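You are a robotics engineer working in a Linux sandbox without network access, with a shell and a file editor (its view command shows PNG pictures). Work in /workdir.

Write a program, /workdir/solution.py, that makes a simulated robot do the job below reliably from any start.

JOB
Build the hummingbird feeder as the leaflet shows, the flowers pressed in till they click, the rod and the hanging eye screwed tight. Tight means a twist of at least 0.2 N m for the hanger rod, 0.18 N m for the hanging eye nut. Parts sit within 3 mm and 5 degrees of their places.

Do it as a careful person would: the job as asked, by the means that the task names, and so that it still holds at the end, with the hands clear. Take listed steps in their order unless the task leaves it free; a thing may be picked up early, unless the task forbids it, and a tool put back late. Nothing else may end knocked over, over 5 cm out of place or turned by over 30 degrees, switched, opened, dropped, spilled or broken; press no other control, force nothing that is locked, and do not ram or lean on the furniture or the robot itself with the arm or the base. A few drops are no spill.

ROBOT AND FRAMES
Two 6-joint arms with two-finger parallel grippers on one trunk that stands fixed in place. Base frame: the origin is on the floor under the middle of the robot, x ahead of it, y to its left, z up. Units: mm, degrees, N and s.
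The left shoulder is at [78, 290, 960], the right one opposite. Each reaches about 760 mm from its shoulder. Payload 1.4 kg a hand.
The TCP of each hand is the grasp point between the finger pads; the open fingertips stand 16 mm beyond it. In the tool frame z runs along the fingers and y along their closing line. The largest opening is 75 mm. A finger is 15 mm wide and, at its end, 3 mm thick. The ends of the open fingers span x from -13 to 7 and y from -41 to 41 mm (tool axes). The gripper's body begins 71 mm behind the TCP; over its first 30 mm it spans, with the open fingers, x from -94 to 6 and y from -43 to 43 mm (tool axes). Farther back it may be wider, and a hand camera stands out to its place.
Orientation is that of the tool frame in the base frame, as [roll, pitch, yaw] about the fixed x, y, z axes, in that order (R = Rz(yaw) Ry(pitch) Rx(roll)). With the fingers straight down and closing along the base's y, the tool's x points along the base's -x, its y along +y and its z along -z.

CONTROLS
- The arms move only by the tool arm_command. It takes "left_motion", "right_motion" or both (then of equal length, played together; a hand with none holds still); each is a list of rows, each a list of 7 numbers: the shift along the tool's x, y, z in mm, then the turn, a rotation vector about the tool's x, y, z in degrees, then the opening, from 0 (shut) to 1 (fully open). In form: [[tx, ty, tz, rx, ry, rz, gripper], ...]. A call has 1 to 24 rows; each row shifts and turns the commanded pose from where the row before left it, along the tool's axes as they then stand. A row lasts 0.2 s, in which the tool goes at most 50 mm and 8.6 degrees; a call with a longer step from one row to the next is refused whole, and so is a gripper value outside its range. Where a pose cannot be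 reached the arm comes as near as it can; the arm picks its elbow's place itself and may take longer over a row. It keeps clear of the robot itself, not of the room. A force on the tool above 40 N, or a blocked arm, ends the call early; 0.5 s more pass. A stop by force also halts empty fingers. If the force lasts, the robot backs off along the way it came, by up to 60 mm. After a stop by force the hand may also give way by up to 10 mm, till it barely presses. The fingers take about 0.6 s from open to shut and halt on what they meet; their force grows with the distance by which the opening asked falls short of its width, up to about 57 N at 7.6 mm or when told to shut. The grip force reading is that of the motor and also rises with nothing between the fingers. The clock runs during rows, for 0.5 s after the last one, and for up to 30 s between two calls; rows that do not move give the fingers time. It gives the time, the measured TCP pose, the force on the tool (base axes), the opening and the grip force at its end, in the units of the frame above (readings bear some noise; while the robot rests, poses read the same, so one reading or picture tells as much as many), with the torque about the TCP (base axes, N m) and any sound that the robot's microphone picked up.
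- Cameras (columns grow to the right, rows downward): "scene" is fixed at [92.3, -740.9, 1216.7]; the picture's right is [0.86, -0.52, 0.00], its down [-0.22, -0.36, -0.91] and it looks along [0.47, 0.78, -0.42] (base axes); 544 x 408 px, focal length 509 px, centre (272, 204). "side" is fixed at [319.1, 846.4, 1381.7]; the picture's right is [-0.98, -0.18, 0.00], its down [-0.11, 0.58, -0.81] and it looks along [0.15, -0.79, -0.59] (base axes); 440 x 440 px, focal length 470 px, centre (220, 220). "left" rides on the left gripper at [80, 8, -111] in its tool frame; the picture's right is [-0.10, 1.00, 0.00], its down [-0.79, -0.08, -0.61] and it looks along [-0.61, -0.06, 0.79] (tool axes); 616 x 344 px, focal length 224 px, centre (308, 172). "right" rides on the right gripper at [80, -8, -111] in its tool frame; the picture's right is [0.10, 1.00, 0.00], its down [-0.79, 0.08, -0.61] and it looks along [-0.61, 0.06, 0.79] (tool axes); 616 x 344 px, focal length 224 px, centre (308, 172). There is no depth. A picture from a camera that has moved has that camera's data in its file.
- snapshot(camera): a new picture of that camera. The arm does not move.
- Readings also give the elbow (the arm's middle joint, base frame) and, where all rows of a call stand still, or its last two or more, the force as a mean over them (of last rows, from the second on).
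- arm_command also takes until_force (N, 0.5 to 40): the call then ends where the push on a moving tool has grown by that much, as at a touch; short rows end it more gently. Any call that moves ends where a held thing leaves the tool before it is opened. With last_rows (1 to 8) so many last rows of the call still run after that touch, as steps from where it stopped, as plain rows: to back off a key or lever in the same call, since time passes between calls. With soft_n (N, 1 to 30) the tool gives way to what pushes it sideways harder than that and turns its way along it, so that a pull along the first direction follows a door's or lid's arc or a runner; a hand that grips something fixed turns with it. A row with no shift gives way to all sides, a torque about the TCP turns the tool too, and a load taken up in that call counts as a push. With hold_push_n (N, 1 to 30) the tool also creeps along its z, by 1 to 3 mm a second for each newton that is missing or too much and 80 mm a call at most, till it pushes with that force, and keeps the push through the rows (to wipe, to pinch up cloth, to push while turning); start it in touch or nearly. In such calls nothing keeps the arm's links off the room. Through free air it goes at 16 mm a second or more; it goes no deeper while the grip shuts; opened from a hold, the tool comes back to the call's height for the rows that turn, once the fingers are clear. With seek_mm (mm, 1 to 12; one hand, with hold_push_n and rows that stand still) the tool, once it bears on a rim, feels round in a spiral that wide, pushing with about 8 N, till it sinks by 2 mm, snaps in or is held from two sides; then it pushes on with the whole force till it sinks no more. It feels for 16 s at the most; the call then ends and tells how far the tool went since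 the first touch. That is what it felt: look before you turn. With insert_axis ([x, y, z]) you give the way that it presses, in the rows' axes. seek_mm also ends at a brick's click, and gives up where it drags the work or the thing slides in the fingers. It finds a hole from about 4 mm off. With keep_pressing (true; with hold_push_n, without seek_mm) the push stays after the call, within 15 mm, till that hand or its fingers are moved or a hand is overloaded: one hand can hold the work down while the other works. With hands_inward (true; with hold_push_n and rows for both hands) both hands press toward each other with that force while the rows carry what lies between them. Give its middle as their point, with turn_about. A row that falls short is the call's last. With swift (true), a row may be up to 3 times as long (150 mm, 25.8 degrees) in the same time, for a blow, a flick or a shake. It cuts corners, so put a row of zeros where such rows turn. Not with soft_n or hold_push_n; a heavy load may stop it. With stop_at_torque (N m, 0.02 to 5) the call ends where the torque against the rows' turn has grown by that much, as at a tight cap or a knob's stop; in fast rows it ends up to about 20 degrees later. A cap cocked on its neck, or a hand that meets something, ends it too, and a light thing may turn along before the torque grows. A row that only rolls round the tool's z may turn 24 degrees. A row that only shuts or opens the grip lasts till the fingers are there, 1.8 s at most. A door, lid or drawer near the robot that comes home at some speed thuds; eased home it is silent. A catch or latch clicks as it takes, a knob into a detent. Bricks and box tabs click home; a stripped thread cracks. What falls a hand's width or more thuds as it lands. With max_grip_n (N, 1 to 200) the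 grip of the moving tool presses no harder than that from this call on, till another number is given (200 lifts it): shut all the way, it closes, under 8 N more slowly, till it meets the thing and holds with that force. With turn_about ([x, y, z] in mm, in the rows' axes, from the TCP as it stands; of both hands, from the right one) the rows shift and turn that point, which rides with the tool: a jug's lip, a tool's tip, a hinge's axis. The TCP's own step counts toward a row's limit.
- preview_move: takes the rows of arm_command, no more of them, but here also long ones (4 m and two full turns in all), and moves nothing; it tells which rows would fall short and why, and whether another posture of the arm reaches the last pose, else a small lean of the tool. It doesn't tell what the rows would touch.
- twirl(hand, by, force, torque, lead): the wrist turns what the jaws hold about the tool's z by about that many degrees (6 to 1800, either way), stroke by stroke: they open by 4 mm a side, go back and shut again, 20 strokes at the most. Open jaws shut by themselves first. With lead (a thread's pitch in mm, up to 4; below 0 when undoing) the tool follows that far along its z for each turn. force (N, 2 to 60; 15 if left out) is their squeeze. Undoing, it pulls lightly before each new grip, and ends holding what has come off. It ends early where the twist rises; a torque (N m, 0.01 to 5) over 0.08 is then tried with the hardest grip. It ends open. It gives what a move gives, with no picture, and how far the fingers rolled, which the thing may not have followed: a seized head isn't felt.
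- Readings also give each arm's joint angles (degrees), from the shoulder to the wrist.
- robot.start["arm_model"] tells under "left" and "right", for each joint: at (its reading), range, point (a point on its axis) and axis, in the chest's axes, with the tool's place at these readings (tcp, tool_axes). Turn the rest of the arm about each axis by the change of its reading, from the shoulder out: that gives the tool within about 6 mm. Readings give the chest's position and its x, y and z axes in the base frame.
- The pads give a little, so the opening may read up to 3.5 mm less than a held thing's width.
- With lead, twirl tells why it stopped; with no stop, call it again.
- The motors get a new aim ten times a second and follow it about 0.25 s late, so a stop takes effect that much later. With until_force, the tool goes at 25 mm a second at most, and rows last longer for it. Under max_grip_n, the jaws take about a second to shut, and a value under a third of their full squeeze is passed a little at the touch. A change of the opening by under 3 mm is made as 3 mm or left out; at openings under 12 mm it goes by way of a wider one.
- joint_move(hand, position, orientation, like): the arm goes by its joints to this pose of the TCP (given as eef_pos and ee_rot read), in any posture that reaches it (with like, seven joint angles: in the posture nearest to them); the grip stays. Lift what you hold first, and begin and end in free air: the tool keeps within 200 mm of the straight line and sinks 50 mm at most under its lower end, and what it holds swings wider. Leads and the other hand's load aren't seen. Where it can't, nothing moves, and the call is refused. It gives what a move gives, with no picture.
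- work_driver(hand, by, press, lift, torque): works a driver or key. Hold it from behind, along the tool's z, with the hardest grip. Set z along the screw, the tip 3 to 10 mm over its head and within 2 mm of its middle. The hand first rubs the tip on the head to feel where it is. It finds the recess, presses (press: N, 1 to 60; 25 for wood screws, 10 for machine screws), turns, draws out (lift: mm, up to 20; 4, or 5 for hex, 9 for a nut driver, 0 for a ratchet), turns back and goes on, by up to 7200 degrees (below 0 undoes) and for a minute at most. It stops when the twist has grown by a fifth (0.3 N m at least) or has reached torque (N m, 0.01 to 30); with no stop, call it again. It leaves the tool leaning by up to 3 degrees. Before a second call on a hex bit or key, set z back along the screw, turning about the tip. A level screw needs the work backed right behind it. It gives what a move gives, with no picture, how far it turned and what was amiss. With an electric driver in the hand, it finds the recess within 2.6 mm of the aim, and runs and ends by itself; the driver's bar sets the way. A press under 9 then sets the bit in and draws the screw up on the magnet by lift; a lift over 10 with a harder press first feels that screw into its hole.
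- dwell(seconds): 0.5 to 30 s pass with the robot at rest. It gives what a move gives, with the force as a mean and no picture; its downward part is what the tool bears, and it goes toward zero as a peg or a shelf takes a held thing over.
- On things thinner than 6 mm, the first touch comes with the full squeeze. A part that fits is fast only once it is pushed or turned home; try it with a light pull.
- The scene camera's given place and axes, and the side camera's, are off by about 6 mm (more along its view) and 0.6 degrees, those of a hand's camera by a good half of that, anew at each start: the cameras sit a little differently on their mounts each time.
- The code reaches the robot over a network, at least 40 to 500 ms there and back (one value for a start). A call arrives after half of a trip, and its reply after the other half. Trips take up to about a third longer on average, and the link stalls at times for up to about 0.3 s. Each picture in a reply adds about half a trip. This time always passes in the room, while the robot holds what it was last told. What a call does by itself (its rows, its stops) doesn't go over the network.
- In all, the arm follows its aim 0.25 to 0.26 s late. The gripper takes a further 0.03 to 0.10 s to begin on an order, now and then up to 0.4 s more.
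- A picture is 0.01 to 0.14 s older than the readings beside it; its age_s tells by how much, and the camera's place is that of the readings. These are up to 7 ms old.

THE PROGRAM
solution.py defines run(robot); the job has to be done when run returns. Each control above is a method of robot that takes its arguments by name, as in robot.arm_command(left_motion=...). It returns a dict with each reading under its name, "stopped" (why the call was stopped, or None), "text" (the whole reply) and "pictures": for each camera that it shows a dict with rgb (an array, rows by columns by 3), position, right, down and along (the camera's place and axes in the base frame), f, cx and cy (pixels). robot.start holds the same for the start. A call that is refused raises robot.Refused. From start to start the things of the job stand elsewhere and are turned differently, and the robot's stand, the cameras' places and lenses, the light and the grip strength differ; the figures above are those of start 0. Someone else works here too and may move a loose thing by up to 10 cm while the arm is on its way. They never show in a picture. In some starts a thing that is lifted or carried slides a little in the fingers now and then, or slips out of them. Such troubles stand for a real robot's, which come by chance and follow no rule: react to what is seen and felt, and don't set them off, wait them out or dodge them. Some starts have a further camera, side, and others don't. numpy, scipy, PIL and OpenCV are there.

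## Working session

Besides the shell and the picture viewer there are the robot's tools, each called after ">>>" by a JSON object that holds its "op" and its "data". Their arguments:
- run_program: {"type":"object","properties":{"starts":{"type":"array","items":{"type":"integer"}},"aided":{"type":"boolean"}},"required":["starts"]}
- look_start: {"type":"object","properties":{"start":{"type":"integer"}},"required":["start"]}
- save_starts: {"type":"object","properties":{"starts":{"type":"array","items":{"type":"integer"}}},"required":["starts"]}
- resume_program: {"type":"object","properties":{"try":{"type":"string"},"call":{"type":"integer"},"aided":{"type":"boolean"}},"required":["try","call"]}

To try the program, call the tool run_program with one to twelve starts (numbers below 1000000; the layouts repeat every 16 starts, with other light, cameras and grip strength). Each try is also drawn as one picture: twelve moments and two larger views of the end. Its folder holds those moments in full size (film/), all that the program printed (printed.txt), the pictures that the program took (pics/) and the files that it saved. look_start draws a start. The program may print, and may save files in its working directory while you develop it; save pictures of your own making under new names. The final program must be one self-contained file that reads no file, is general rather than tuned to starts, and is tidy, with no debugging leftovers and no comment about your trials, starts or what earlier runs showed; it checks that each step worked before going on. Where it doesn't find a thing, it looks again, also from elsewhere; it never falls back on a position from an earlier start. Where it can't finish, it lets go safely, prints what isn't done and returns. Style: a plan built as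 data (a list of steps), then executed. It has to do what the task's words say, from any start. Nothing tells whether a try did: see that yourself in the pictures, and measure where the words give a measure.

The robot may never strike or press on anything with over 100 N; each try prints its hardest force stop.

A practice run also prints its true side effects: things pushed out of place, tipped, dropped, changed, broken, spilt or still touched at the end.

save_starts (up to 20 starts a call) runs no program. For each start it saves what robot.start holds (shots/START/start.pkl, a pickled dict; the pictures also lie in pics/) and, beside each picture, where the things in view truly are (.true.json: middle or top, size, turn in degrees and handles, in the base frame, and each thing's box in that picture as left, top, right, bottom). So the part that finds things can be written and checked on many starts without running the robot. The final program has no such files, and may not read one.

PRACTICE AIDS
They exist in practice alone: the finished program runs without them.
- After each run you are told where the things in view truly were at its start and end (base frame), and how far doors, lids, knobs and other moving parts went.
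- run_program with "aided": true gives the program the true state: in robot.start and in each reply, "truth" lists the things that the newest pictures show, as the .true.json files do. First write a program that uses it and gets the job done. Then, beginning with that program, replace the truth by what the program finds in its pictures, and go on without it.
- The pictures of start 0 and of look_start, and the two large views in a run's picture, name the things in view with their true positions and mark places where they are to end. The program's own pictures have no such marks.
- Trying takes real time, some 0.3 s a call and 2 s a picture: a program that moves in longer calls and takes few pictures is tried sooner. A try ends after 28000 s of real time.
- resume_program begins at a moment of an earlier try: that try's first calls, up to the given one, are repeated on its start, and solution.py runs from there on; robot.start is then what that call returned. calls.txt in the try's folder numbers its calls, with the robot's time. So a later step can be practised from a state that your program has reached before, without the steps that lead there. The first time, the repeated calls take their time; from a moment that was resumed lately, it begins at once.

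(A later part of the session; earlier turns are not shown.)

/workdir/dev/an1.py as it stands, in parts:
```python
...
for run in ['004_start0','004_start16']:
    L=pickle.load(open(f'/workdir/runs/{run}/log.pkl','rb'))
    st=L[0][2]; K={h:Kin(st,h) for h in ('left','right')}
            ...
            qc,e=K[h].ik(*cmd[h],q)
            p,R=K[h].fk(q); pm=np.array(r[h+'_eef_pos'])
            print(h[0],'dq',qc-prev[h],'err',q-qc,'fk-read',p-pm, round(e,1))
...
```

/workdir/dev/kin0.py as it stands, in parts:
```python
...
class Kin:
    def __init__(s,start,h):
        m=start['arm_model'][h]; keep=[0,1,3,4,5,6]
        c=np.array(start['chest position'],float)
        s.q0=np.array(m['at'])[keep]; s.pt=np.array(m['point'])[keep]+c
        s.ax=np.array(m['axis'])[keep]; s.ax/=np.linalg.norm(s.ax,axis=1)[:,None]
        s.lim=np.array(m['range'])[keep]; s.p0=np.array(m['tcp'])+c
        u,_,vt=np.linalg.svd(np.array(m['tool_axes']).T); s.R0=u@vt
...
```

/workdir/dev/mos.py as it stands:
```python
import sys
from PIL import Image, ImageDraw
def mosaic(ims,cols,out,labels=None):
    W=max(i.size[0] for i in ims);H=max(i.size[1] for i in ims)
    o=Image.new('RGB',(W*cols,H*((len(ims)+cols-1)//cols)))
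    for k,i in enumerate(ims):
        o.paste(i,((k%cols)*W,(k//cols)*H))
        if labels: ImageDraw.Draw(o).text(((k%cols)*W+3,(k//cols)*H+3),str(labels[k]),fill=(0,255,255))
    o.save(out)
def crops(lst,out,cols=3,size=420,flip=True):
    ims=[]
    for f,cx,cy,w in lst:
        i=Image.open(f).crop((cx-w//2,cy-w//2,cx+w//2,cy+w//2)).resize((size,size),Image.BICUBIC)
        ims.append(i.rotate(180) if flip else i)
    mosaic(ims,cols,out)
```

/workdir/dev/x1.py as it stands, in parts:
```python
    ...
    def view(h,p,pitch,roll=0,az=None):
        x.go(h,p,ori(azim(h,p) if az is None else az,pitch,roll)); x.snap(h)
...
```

View /tmp/a.png

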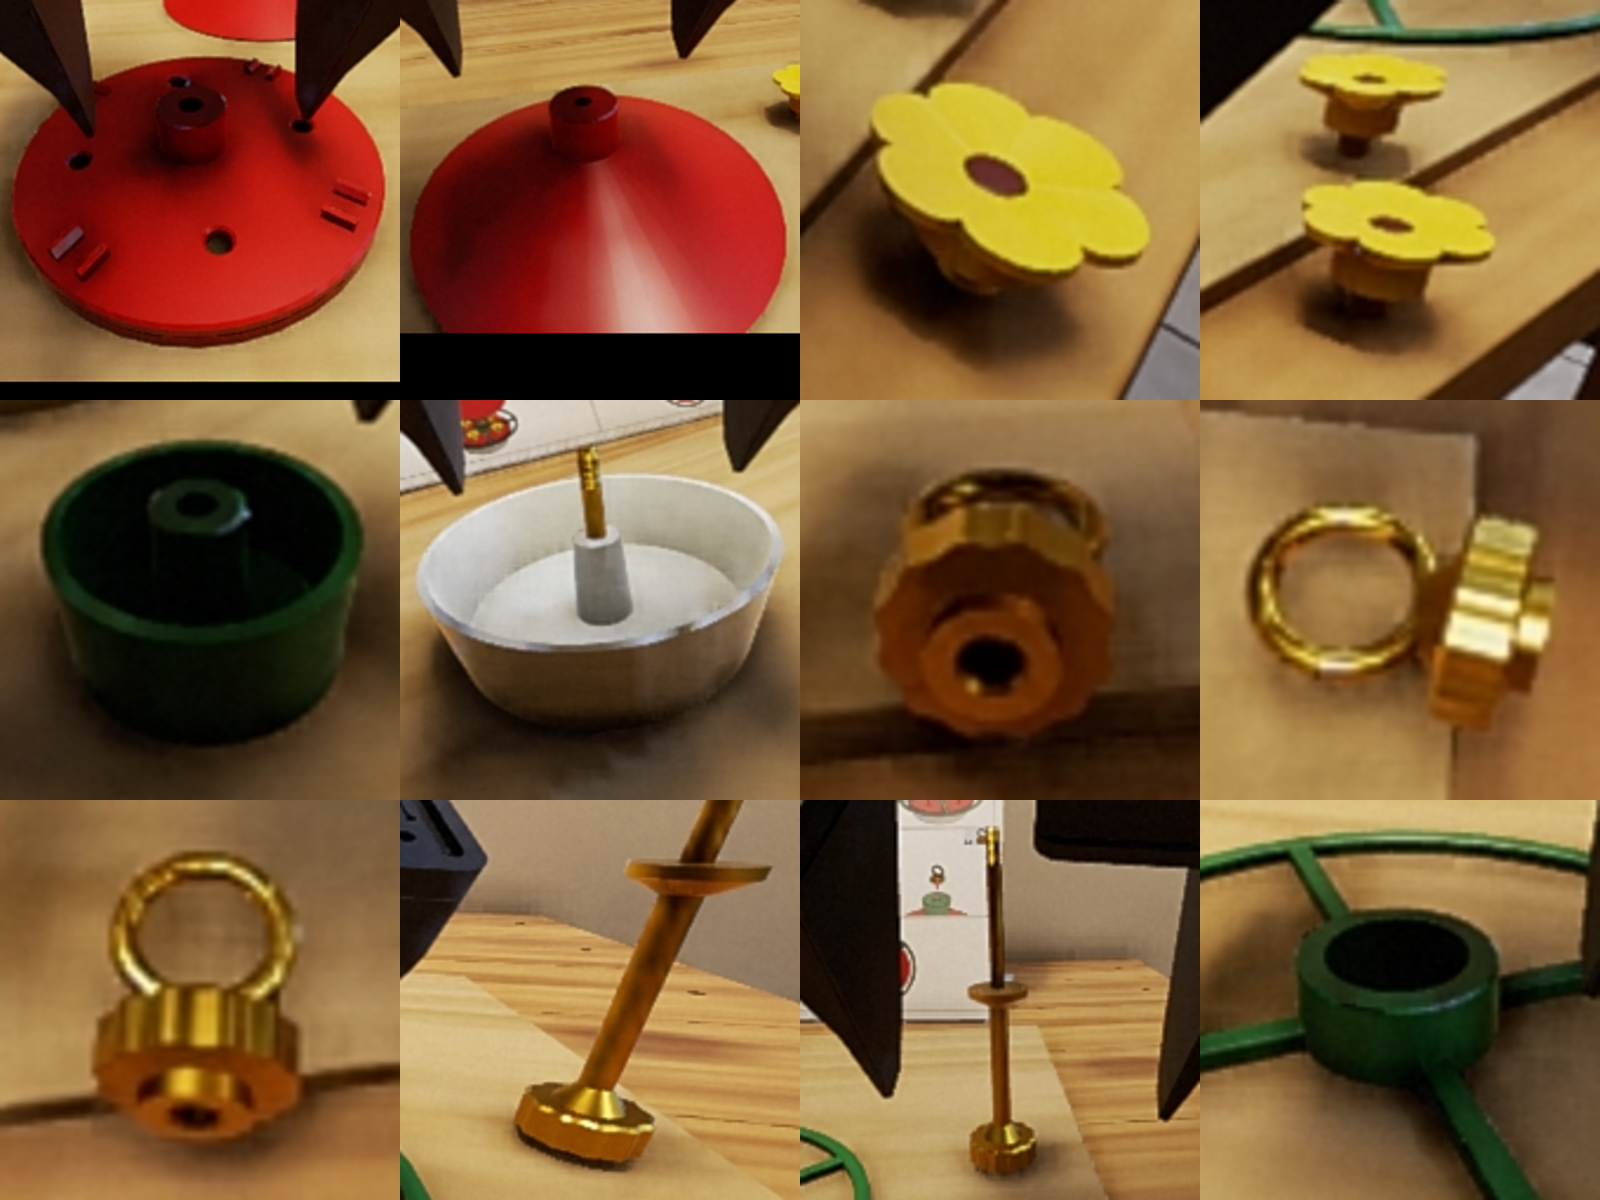

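```bash
cd /workdir/dev
cat > v0.py <<'EOF'
import numpy as np, cv2
from scipy.spatial.transform import Rotation as Rot
def rot(v): return Rot.from_rotvec(np.array(v,float),degrees=True).as_matrix()
def hsv(rgb):
    return cv2.cvtColor(rgb.astype(np.float32)/255,cv2.COLOR_RGB2HSV)
EOF
python3 -c "
from PIL import Image; import numpy as np
np.set_printoptions(linewidth=220)
a=np.array(Image.open('../runs/004_start16/pics/013_left.png'))
print(a[100,384:396].T); print(a[100,210:222].T)
a=np.array(Image.open('../runs/004_start0/pics/013_left.png'))
from mos import *
import glob
ims=[]
for s in range(16):
    ims.append(Image.open(f'../shots/{s}/pics/000_left.png').crop((60,40,556,300)))
mosaic(ims,4,'/tmp/a.png',list(range(16)))
"
```

```text
[[129 128 128 128 123 114 121 120 117 118 122 124]
 [ 18  17  17  19  21  28  60  78  84  88  89  92]
 [ 13  12  11  13  12  12  34  46  48  52  53  54]]
[[180 182 181 189 204 167 181 191 194 193 194 194]
 [154 156 157 160 157  90  80  81  81  80  82  82]
 [101 102 104 109 113  59  61  67  67  66  67  68]]Traceback (most recent call last):
  File "<string>", line 6, in <module>
    a=np.array(Image.open('../runs/004_start0/pics/013_left.png'))
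               ~~~~~~~~~~^^^^^^^^^^^^^^^^^^^^^^^^^^^^^^^^^^^^^^^^
    fp = builtins.open(filename, "rb")
FileNotFoundError: [Errno 2] No such file or directory: '../runs/004_start0/pics/013_left.png'
```

View /tmp/a.png

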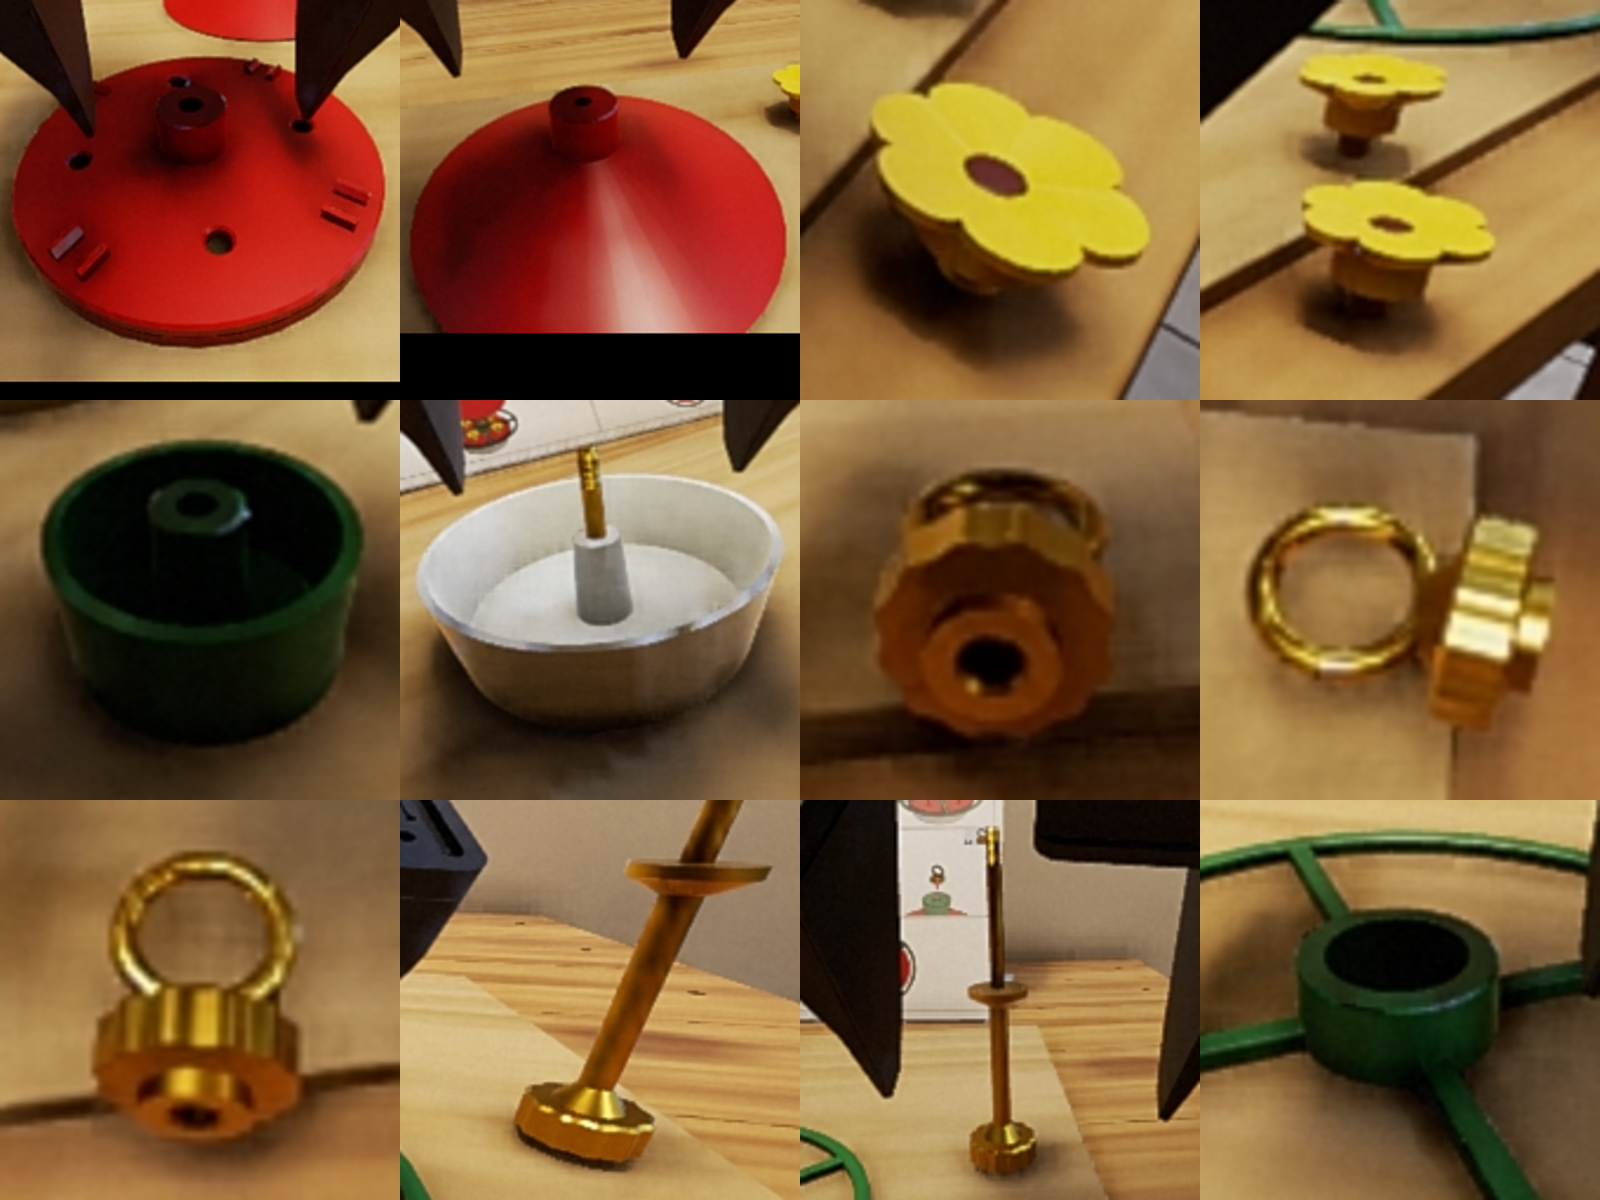

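```bash
cd /workdir/dev; python3 -c "
from mos import *
ims=[]
for s in range(16):
    ims.append(Image.open(f'../shots/{s}/pics/000_left.png').crop((90,50,526,290)))
mosaic(ims,4,'/tmp/b.png',list(range(16)))
"
```

```text
(no output)
```

View /tmp/b.png

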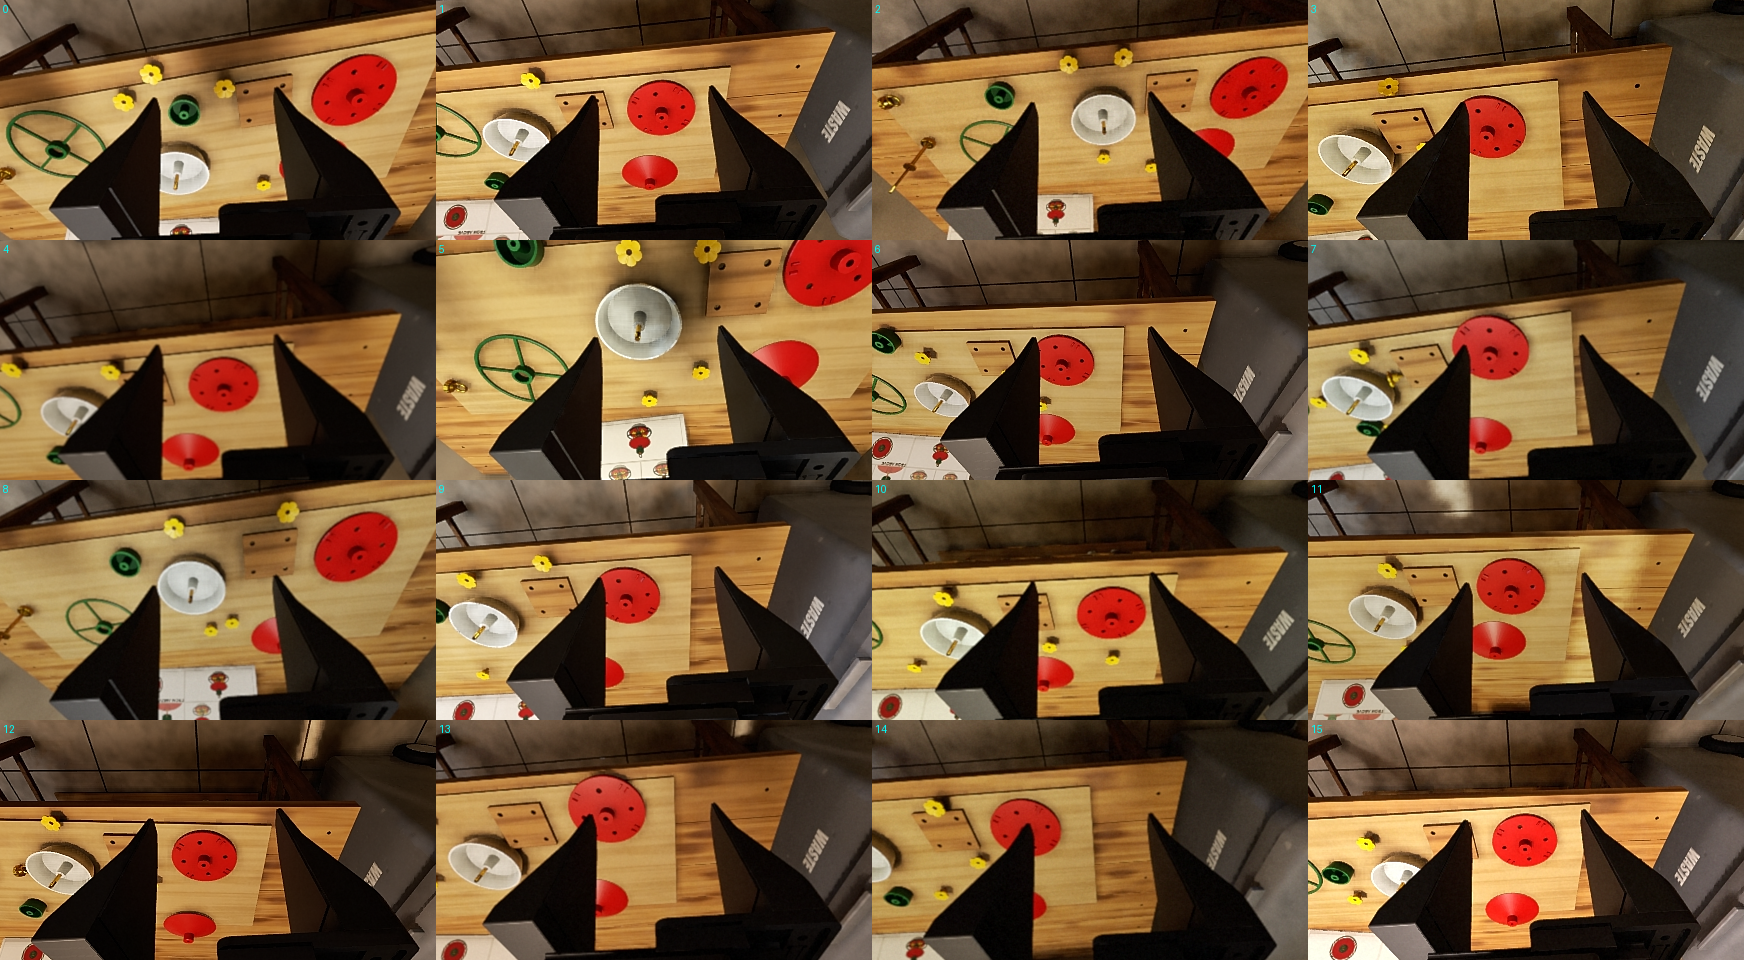

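```bash
cd /workdir/dev; cat > v0.py <<'EOF'
import numpy as np, cv2
from scipy.spatial.transform import Rotation as Rot
def rot(v): return Rot.from_rotvec(np.array(v,float),degrees=True).as_matrix()
def unit(v): return v/(np.linalg.norm(v,axis=-1,keepdims=True)+1e-12)
def frame(p=(0,0,0),R=np.eye(3)):
    T=np.eye(4);T[:3,:3]=R;T[:3,3]=p;return T
def inv(T): return frame(-T[:3,:3].T@T[:3,3],T[:3,:3].T)
def put(T,P): return np.asarray(P,float)@T[:3,:3].T+T[:3,3]
def ramp(x,a,b): return np.clip((x-a)/(b-a),0,1)
def colours(c):
    r,g,b=c[...,0],c[...,1],c[...,2]; s=r+g+b+30
    hue=(g-b)/(np.maximum(r-b,0)+6)
    return dict(red=ramp(hue,0.36,0.2)*ramp((r-g)/s,0.03,0.08),
      green=ramp((g-r)/s,0.0,0.06),
      yellow=ramp((g-b)/(r+10),0.42,0.55)*ramp(hue,0.62,0.74)*ramp((g-r)/s,0.05,0.02),
      white=ramp(b/(r+5),0.62,0.76)*ramp(s,150,260),
      brass=ramp(b/(r+5),0.33,0.2)*ramp(hue,0.2,0.33))
class View:
    def __init__(s,pic):
        s.img=pic['rgb'].astype(np.float32); s.f=pic['f']; s.c=np.array([pic['cx'],pic['cy']])-0.5
        u,_,vt=np.linalg.svd(np.array([pic['right'],pic['down'],pic['along']]).T)
        s.T=frame(pic['position'],u@vt); s.T0=s.T.copy(); s.free=None
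    def pix(s,Pc): return s.c+s.f*Pc[...,:2]/np.maximum(Pc[...,2:],1)
    def project(s,P): return s.pix(put(inv(s.T),P))
    def ray(s,uv): return unit(np.concatenate([(np.asarray(uv,float)-s.c)/s.f,np.ones(np.shape(uv)[:-1]+(1,))],-1))@s.T[:3,:3].T
    def on_plane(s,uv,z):
        d=s.ray(uv); return s.T[:3,3]+d*((z-s.T[2,3])/d[...,2:])
    def sample(s,uv,img=None):
        uv=uv.astype(np.float32); sh=uv.shape[:-1]; uv=uv.reshape(sh[0],-1,2)
        o=cv2.remap(s.img if img is None else img,uv,None,cv2.INTER_CUBIC if img is None else cv2.INTER_LINEAR,borderMode=cv2.BORDER_CONSTANT)
        return o.reshape(sh+o.shape[2:])
def blocked(profile,eye,P,beyond=False):
    """Whether the turned solid lies between the eye and each point (or anywhere on the ray)."""
    a=np.asarray(profile,float)[:,:2]; b=np.roll(a,-1,0); dr,dz=(b-a).T; d=P-eye
    dz=np.where(np.abs(dz)<1e-3,1e-3,dz); k=dr/dz
    r0=a[:,0]+k*(eye[2]-a[:,1]); r1=k*d[:,2:]
    A=(d[:,:2]**2).sum(1)[:,None]-r1**2; B=(d[:,:2]@eye[:2])[:,None]-r0*r1; C=eye[:2]@eye[:2]-r0**2
    D=B*B-A*C; root=np.sqrt(np.maximum(D,0)); A=np.where(np.abs(A)<1e-9,1e-9,A); hit=np.zeros(len(P),bool)
    end=np.inf if beyond else 1-1.0/np.linalg.norm(d,axis=1)[:,None]
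    for t in ((-B-root)/A,(-B+root)/A):
        u=(eye[2]+t*d[:,2:]-a[:,1])/dz
        hit|=((D>0)&(u>=0)&(u<=1)&(t>0)&(t<end)).any(1)
    return hit
def circle(r,z,n,c=(0,0)):
    a=np.arange(n)*2*np.pi/n; e=np.stack([np.cos(a),np.sin(a),0*a],1)
    return r*e+[c[0],c[1],z],e,np.stack([-e[:,1],e[:,0],0*a],1)
def turned_outline(profile,eye,step):
    """Points, tangents and outward directions of a turned solid's contours (profile runs anticlockwise in r, z)."""
    a=np.asarray(profile,float); b=np.roll(a,-1,0); t=b-a; L=np.linalg.norm(t,axis=1); n=np.stack([t[:,1],-t[:,0]],1)/L[:,None]
    P,T,O,I=[],[],[],[]; d=np.hypot(*eye[:2])+1e-6; az=np.arctan2(eye[1],eye[0])
    for i in range(len(a)):
        m=n[i-1]
        if a[i,0]>0.5 and m[0]*n[i,1]-m[1]*n[i,0]>0:
            p,e,tg=circle(*a[i],max(10,int(2*np.pi*a[i,0]/step))); w=eye-p; h=(w*e).sum(1)
            edge=(m[0]*h+m[1]*w[:,2]>0)!=(n[i,0]*h+n[i,1]*w[:,2]>0); o=m+n[i]
            P.append(p[edge]);T.append(tg[edge]);O.append(e[edge]*o[0]+[0,0,o[1]]);I.append(np.full(edge.sum(),i))
        if n[i,0]>0.05 and L[i]>step*0.7:
            c=(a[i,0]*n[i,0]-n[i,1]*(eye[2]-a[i,1]))/(n[i,0]*d)
            if abs(c)<1:
                k=int(L[i]/step)+1; q=a[i]+t[i]*((np.arange(k)+.5)/k)[:,None]
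                for f in (az+np.arccos(c),az-np.arccos(c)):
                    e=np.array([np.cos(f),np.sin(f),0]); z=np.array([0,0,1.])
                    P.append(q[:,:1]*e+q[:,1:]*z);T.append(np.tile(t[i,0]*e+t[i,1]*z,(k,1))/L[i]);O.append(np.tile(n[i,0]*e+n[i,1]*z,(k,1)));I.append(np.full(k,i+100))
    return [np.concatenate(x) for x in (P,T,O,I)]
def tube_outline(P,T,r,eye):
    o=unit(np.cross(T,eye-P)); return np.r_[P+r*o,P-r*o],np.r_[T,T],np.r_[o,-o]
def line(a,b,step):
    a,b=np.array(a,float),np.array(b,float); k=int(np.linalg.norm(b-a)/step)+1
    return a+(b-a)*((np.arange(k)+.5)/k)[:,None],np.tile(unit(b-a),(k,1))
def edges(view,Pc,Tc,Oc,colour,reach):
    """Offsets (px) along the outline's normals to where the colour ends; returns uv, normal, offset, weight."""
    uv=view.pix(Pc); t=unit(view.pix(Pc+0.1*Tc)-uv); n=np.stack([-t[:,1],t[:,0]],1)
    n*=np.sign(((view.pix(Pc+0.1*Oc)-uv)*n).sum(1))[:,None]
    s=np.arange(-reach-2.5,reach+2.6,0.5); g=uv[:,None]+s[None,:,None]*n[:,None]
    c=(view.sample(g+0.7*t[:,None])+view.sample(g-0.7*t[:,None]))/2
    gr=np.linalg.norm(c[:,2:]-c[:,:-2],axis=2); gr=np.pad(gr,((0,0),(1,1)))
    k=np.arange(5,len(s)-5); peak=(gr[:,k]>=gr[:,k-1])&(gr[:,k]>gr[:,k+1])
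    if colour=='any': fit=ramp(gr[:,k],4,25)
    elif colour=='dark':
        v=np.log(np.maximum(c.sum(2),0)+40); fit=ramp(v[:,k+3]-v[:,k-3],0.05,0.4)
    else:
        m=colours(c)[colour]; fit=np.maximum(m[:,k-3],m[:,k-4])-np.minimum(m[:,k+3],m[:,k+4])
    sc=peak*np.maximum(fit,0)*(gr[:,k]/(gr[:,k]+15))*np.exp(-0.5*(s[k]/reach)**2)
    j=sc.argmax(1); i=np.arange(len(j)); kk=k[j]; a,b,cc=gr[i,kk-1],gr[i,kk],gr[i,kk+1]
    off=s[kk]+0.25*(a-cc)/np.minimum(a-2*b+cc,-1e-6)
    H,W=view.img.shape[:2]; e=uv+off[:,None]*n
    ok=(Pc[:,2]>20)&(uv[:,0]>3)&(uv[:,0]<W-4)&(uv[:,1]>3)&(uv[:,1]<H-4)
    if view.free is not None: ok&=(view.sample(uv[:,None],view.free)[:,0]>.5)&(view.sample(e[:,None],view.free)[:,0]>.5)
    w=np.where(sc[i,j]>0.08,np.clip(fit[i,j],0,1),0)*ok
    return uv,n,np.where(w>0,off,0),w,ok
EOF
cat > cal0.py <<'EOF'
from v0 import *
import pickle,json
from PIL import Image
def truth(s):
    th={}
    for c in ['scene','side','left','right']:
        for t in json.load(open(f'/workdir/shots/{s}/pics/000_{c}.true.json'))['things']: th[(t['name'],tuple(t['centre']))]=t
    return list(th.values())
if __name__=='__main__':
    ims=[]
    for f in ['../runs/004_start16/pics/013_left.png','../runs/004_start16/pics/034_left.png','../runs/004_start16/pics/059_right.png','../shots/2/pics/000_scene.png','../shots/10/pics/000_left.png','../shots/15/pics/000_left.png','../shots/3/pics/000_scene.png','../shots/4/pics/000_scene.png','../shots/12/pics/000_right.png']:
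        a=np.array(Image.open(f).convert('RGB')).astype(np.float32); m=colours(cv2.GaussianBlur(a,(0,0),0.7))
        o=a*0.25
        for k,col in dict(red=(255,0,0),green=(0,255,0),yellow=(255,255,0),white=(200,200,255),brass=(255,0,255)).items():
            o=o*(1-m[k][...,None])+m[k][...,None]*np.array(col)
        ims.append(Image.fromarray(o.astype(np.uint8)))
    from mos import *; mosaic(ims,3,'/tmp/c.png')
EOF
python3 cal0.py
```

```text
(no output)
```

View /tmp/c.png

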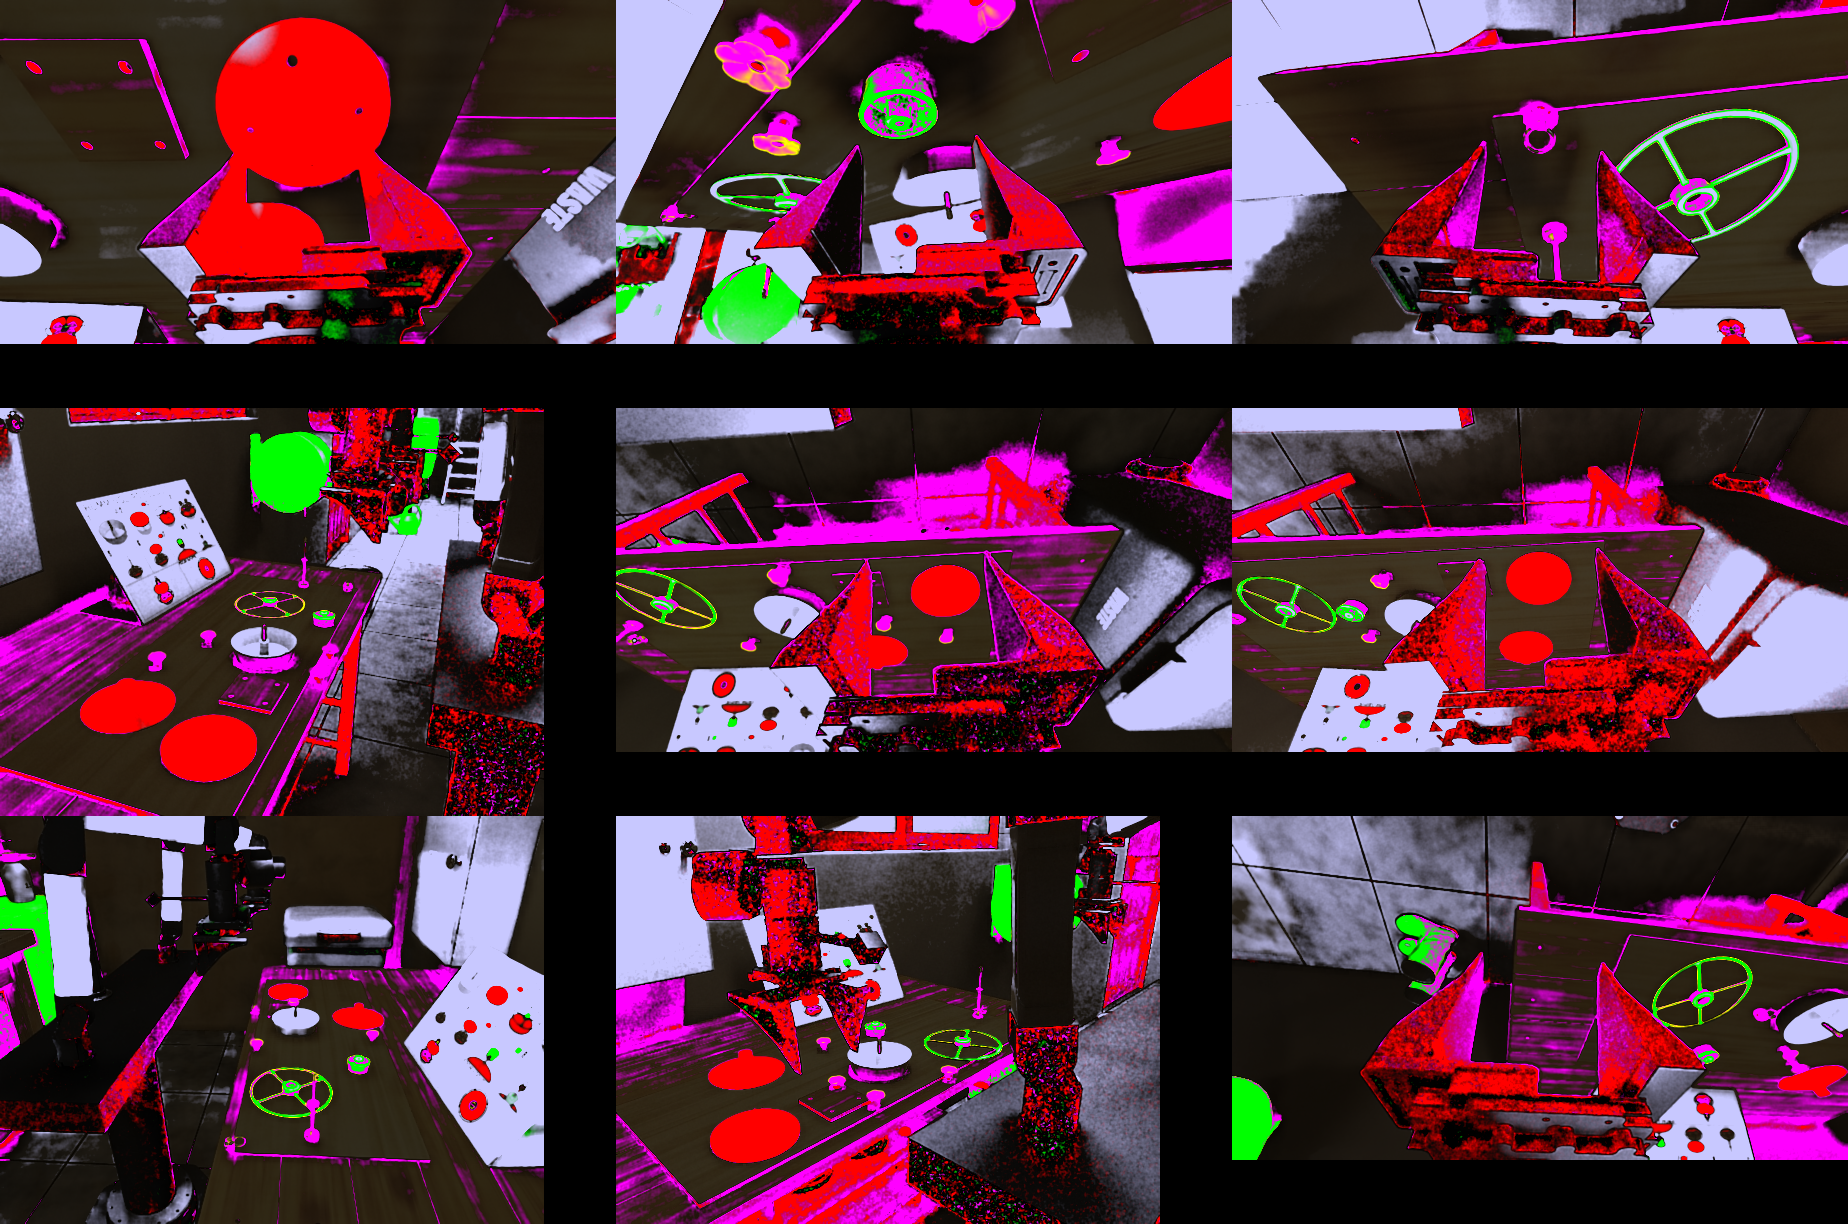

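```bash
cd /workdir/dev; python3 - <<'EOF'
s=open('v0.py').read()
s=s.replace("red=ramp(hue,0.36,0.2)*ramp((r-g)/s,0.03,0.08)","red=ramp(hue,0.36,0.2)*ramp(r-g,18,36)")
s=s.replace("white=ramp(b/(r+5),0.62,0.76)*ramp(s,150,260)","white=ramp(b/(np.maximum(r,g)+5),0.62,0.76)*ramp(s,150,260)")
s=s.replace("brass=ramp(b/(r+5),0.33,0.2)*ramp(hue,0.2,0.33)","brass=ramp((0.42*r-14-b)/(r+20),0.0,0.1)*ramp(hue,0.2,0.33)")
open('v0.py','w').write(s)
EOF
cat > cal1.py <<'EOF'
from cal0 import *
from mos import mosaic
from kin0 import Kin
D=dict(cR=66.5,cZ0=4,cZ1=8,cSk=58,cB=11.5,cH=42,cHr=4.3,cZh=9,
 rR=72.5,rB=11.5,rZ=30,rT=1.5, gR=83.5,gT=3,gZ=3,gH=16,gHi=12,gS=2.3,
 bR=63,bZ=34,bF=55,bS=3,bT=68,bP=34, uR=26,uF=24,uZ=28, fC=9.3,fP=5.7,fZ=22.5,fH=3.5,
 dK=13.5,dK0=2,dK1=10,dS=4,dC=13,dCz=80,dU=3, )
def outline(name,eye,step,D):
    """list of (P,T,O,colour)"""
    out=[]
    def sor(prof,col,outer=True):
        P,T,O,I=turned_outline(prof,eye,step)
        k=~blocked(prof,eye,P+0.3*O,True); out.append((P[k],T[k],O[k],col))
    def hole(r,z,c,col,prof=None):
        P,e,T=circle(r,z,12,c); k=np.ones(len(P),bool) if prof is None else ~blocked(prof,eye,P+[0,0,2.5])
        out.append((P[k],T[k],-e[k],col))
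    if name=='feeder cover':
        prof=[(0,0),(D['cSk'],0),(D['cSk'],D['cZ0']),(D['cR'],D['cZ0']),(D['cR'],D['cZ1']),(D['cB'],9),(D['cB'],28),(0,28)]
        sor(prof,'red')
        for a in np.radians([45,135,225,315]): hole(D['cHr'],D['cZh'],D['cH']*np.array([np.cos(a),np.sin(a)]),'any',prof)
    if name=='feeder rain roof': sor([(0,0),(D['rR'],0),(D['rR'],D['rT']),(D['rB'],D['rZ']),(D['rB'],44),(0,44)],'red')
    if name=='perch ring':
        hub=[(D['gHi'],0),(D['gH'],0),(D['gH'],16),(D['gHi'],16)]
        P,e,T=circle(D['gR'],D['gZ'],int(500/step)); out.append((*tube_outline(P,T,D['gT'],eye),'green'))
        for a in np.radians([0,90,180,270]):
            e=np.array([np.cos(a),np.sin(a),0]); P,T=line(22*e+[0,0,2.5],76*e+[0,0,2.5],step); P,T,O=tube_outline(P,T,D['gS'],eye); k=~blocked(hub,eye,P); out.append((P[k],T[k],O[k],'green'))
        sor([(0,0),(D['gH'],0),(D['gH'],16),(0,16)],'green')
    if name=='nectar basin':
        P,e,T=circle(D['bR'],D['bZ'],int(390/step)); out.append((P,T,e,'white'))
        P,T=line((0,0,38),(0,0,66),step); out.append((*tube_outline(P,T,D['bS'],eye),'any'))
    if name=='ant moat cup': sor([(0,0),(D['uF'],0),(D['uR'],D['uZ']),(0,D['uZ'])],'green')
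    if name=='flower port':
        P,e,T=circle(D['fH'],D['fZ'],10); out.append((P,T,-e,'yellow'))
    if name=='hanger rod':
        P,T=line((0,0,20),(0,0,70),step); out.append((*tube_outline(P,T,D['dS'],eye),'brass'))
        P,T=line((0,0,90),(0,0,135),step); out.append((*tube_outline(P,T,D['dU'],eye),'brass'))
    return out
def finger_free(v):
    m=(cv2.GaussianBlur(v.img,(0,0),1).max(2)<60)&(colours(v.img)['green']<.3)
    poly=np.zeros(m.shape,np.uint8); cv2.fillPoly(poly,[np.array([(252,135),(252,262),(355,262),(355,125),(372,125),(485,240),(450,344),(165,344),(128,245),(238,135)])],1)
    return 1-poly.astype(np.float32)
def things(s):
    return [(t['name'],frame((*t['centre'][:2],t['foot_top_z'][0]),rot([0,0,t['yaw']]))) for t in truth(s) if t['tilt']==0 and 'board' not in t['name'] and 'leaf' not in t['name']]
def meas(v,th,reach,D):
    M=[]
    for k,(name,T) in enumerate(th):
        C=inv(v.T)@T
        if C[2,3]<30: continue
        eye=inv(C)[:3,3]
        for P,Tg,O,col in outline(name,eye,max(1.5,4*C[2,3]/v.f),D):
            if len(P)==0 or (col=='any' and reach>4): continue
            Pc=put(C,P); uv,n,off,w,ok=edges(v,Pc,Tg@C[:3,:3].T,O@C[:3,:3].T,col,reach)
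            M.append((Pc,uv,n,off,w,np.full(len(P),k),ok))
    return [np.concatenate(x) for x in zip(*M)]
def jac(v,Pc,n):
    g=np.c_[n,-(n*Pc[:,:2]).sum(1)/Pc[:,2]]*v.f/Pc[:,2:]
    return np.c_[g,np.cross(Pc,g)*np.pi/180]
def fitcam(v,th,D,reaches=(25,25,15,15,8,8,4,4,2,2,2)):
    for reach in reaches:
        Pc,uv,n,off,w,k,ok=meas(v,th,reach,D); J=jac(v,Pc,n); x=np.zeros(6)
        for it in range(5):
            r=off-J@x; W=w/(1+(r/(0.2*reach))**2)
            lam=np.diag([1,1,1,1,1,1.])*(0.02*reach**1.5)
            x=np.linalg.solve(J.T@(W[:,None]*J)+lam,J.T@(W*off))
        v.T=v.T@inv(frame(x[:3],rot(x[3:])))
    return Pc,uv,n,off,w,k,ok
def draw(v,M,z=2):
    im=cv2.resize(v.img,None,fx=z,fy=z,interpolation=cv2.INTER_CUBIC).clip(0,255).astype(np.uint8)
    for u,n,o,w,ok in zip(M[1],M[2],M[3],M[4],M[6]):
        if ok: cv2.circle(im,tuple(np.round(((u+.5)*z-.5)).astype(int)),1,(0,255,255) if w>0 and abs(o)<0.7 else (0,0,255),-1)
    return Image.fromarray(im)
if __name__=='__main__':
    np.set_printoptions(precision=1,suppress=True,linewidth=200,floatmode='fixed')
    res={}
    for run in ['004_start16','004_start0']:
        L=pickle.load(open(f'/workdir/runs/{run}/log.pkl','rb')); th=things(0); ims=[]; last=None; res[run]=[]
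        for kind,cmd,r in L[1:]:
            if kind!='snap': last=r; continue
            for c,p in r['pictures'].items():
                v=View(p); v.free=finger_free(v); M=fitcam(v,th,D); g=M[4]>0
                E=v.T@inv(v.T0); tcp=np.array(last[c+'_eef_pos'])
                print(c,'inl %d/%d'%((g&(abs(M[3])<1)).sum(),M[6].sum()),'dcam',v.T[:3,3]-v.T0[:3,3],'rot(cam)',Rot.from_matrix(v.T0[:3,:3].T@v.T[:3,:3]).as_rotvec(degrees=True),'dtcp',put(E,tcp)-tcp)
                ims.append(draw(v,M)); res[run].append((c,v,last))
        mosaic([ims[i] for i in (2,3,5,12,17,20)],2,'/tmp/c.png') if run[-1]=='6' else None
    pickle.dump(res,open('cams.pkl','wb'))
EOF
time python3 cal1.py | head -30
```

```text
left inl 214/303 dcam [12.9  9.3  8.7] rot(cam) [ 2.4 -0.8  3.1] dtcp [8.0 8.2 5.4]
left inl 151/225 dcam [8.7 6.5 3.2] rot(cam) [ 1.7 -1.6  2.8] dtcp [5.5 2.9 0.7]
left inl 151/202 dcam [6.0 6.2 0.6] rot(cam) [ 0.9 -1.5  2.9] dtcp [ 4.3  2.8 -0.7]
left inl 146/235 dcam [7.2 6.6 3.2] rot(cam) [ 2.1 -1.7  2.6] dtcp [ 4.6  3.3 -0.9]
left inl 175/226 dcam [ 4.5  7.4 -0.9] rot(cam) [ 1.4 -1.7  2.4] dtcp [ 3.1  3.4 -4.2]
left inl 120/152 dcam [10.6  9.5  5.0] rot(cam) [ 2.9 -1.9  2.2] dtcp [ 7.0  5.2 -1.6]
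left inl 104/116 dcam [ 6.7 -0.2 -1.1] rot(cam) [2.0 0.9 1.9] dtcp [ 5.2  2.5 -5.2]
left inl 139/185 dcam [10.6  5.8  6.0] rot(cam) [ 3.2 -1.5  2.7] dtcp [ 5.8  3.5 -0.9]
left inl 205/311 dcam [15.6  5.2  8.9] rot(cam) [ 2.9 -0.4  2.8] dtcp [10.3  7.3  4.9]
left inl 228/348 dcam [14.4  7.3  9.9] rot(cam) [ 2.8 -0.5  2.9] dtcp [9.2 9.2 6.1]
left inl 208/350 dcam [10.1 10.6  8.6] rot(cam) [ 2.9 -1.1  2.9] dtcp [ 6.4 11.0  2.7]
left inl 234/315 dcam [9.5 7.9 5.8] rot(cam) [ 2.4 -0.2  2.7] dtcp [7.6 9.2 0.3]
left inl 183/275 dcam [13.2  5.7  8.6] rot(cam) [ 2.9 -0.2  2.6] dtcp [9.0 8.1 3.0]
left inl 213/275 dcam [15.0  4.5  8.1] rot(cam) [ 3.2 -0.2  2.6] dtcp [10.1  7.6  2.6]
left inl 291/416 dcam [5.5 0.6 5.6] rot(cam) [ 2.6 -0.1  3.0] dtcp [3.1 2.8 0.3]
left inl 301/391 dcam [9.1 4.9 2.6] rot(cam) [ 2.9 -1.3  2.8] dtcp [ 6.6  4.3 -3.9]
right inl 313/482 dcam [-1.6  5.5 -1.7] rot(cam) [ 0.5 -3.6  5.6] dtcp [-0.0 -2.9 -2.5]
right inl 295/461 dcam [-1.8  5.8 -0.2] rot(cam) [ 0.7 -3.7  5.6] dtcp [-0.7 -2.2 -1.3]
right inl 340/526 dcam [-3.5  6.4 -1.8] rot(cam) [ 1.0 -4.1  5.4] dtcp [-1.9 -2.5 -3.8]
right inl 285/422 dcam [-0.3  5.1  0.7] rot(cam) [ 1.3 -3.4  5.5] dtcp [ 0.1 -4.3 -1.9]
right inl 170/232 dcam [ 5.7  4.8 -2.1] rot(cam) [ 1.1 -2.8  5.6] dtcp [ 3.4 -1.6 -3.7]
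right inl 145/217 dcam [ 4.3  5.4 -0.6] rot(cam) [ 1.0 -2.9  5.5] dtcp [ 2.2 -0.6 -1.9]
right inl 186/280 dcam [ 2.0  8.2 -0.4] rot(cam) [ 1.2 -3.5  5.4] dtcp [ 0.5  1.2 -2.6]
right inl 118/155 dcam [-16.0  -3.2  -3.5] rot(cam) [-1.3 -5.1  5.8] dtcp [-3.8 -3.9 -1.5]
right inl 199/238 dcam [11.5  4.9 -9.7] rot(cam) [-0.2 -3.6  6.6] dtcp [ 3.5  3.4 -9.4]
right inl 225/356 dcam [-2.5 12.6 -0.8] rot(cam) [ 1.4 -5.5  5.9] dtcp [-4.5 -0.0 -3.8]
right inl 240/324 dcam [-6.1 10.1 -2.6] rot(cam) [ 0.4 -4.7  5.4] dtcp [-7.1 -1.5 -3.4]
right inl 209/306 dcam [ 3.8  4.0 -4.7] rot(cam) [ 1.2 -3.3  6.1] dtcp [ 1.3 -5.0 -7.2]
right inl 181/219 dcam [-7.9  7.6 -0.6] rot(cam) [ 0.1 -4.3  5.7] dtcp [-8.3 -2.2 -0.6]
left inl 227/308 dcam [12.8  5.3  4.8] rot(cam) [ 2.4 -0.9  3.4] dtcp [7.9 3.9 1.4]
real	0m22.083s
user	0m17.811s
sys	0m4.582s
```

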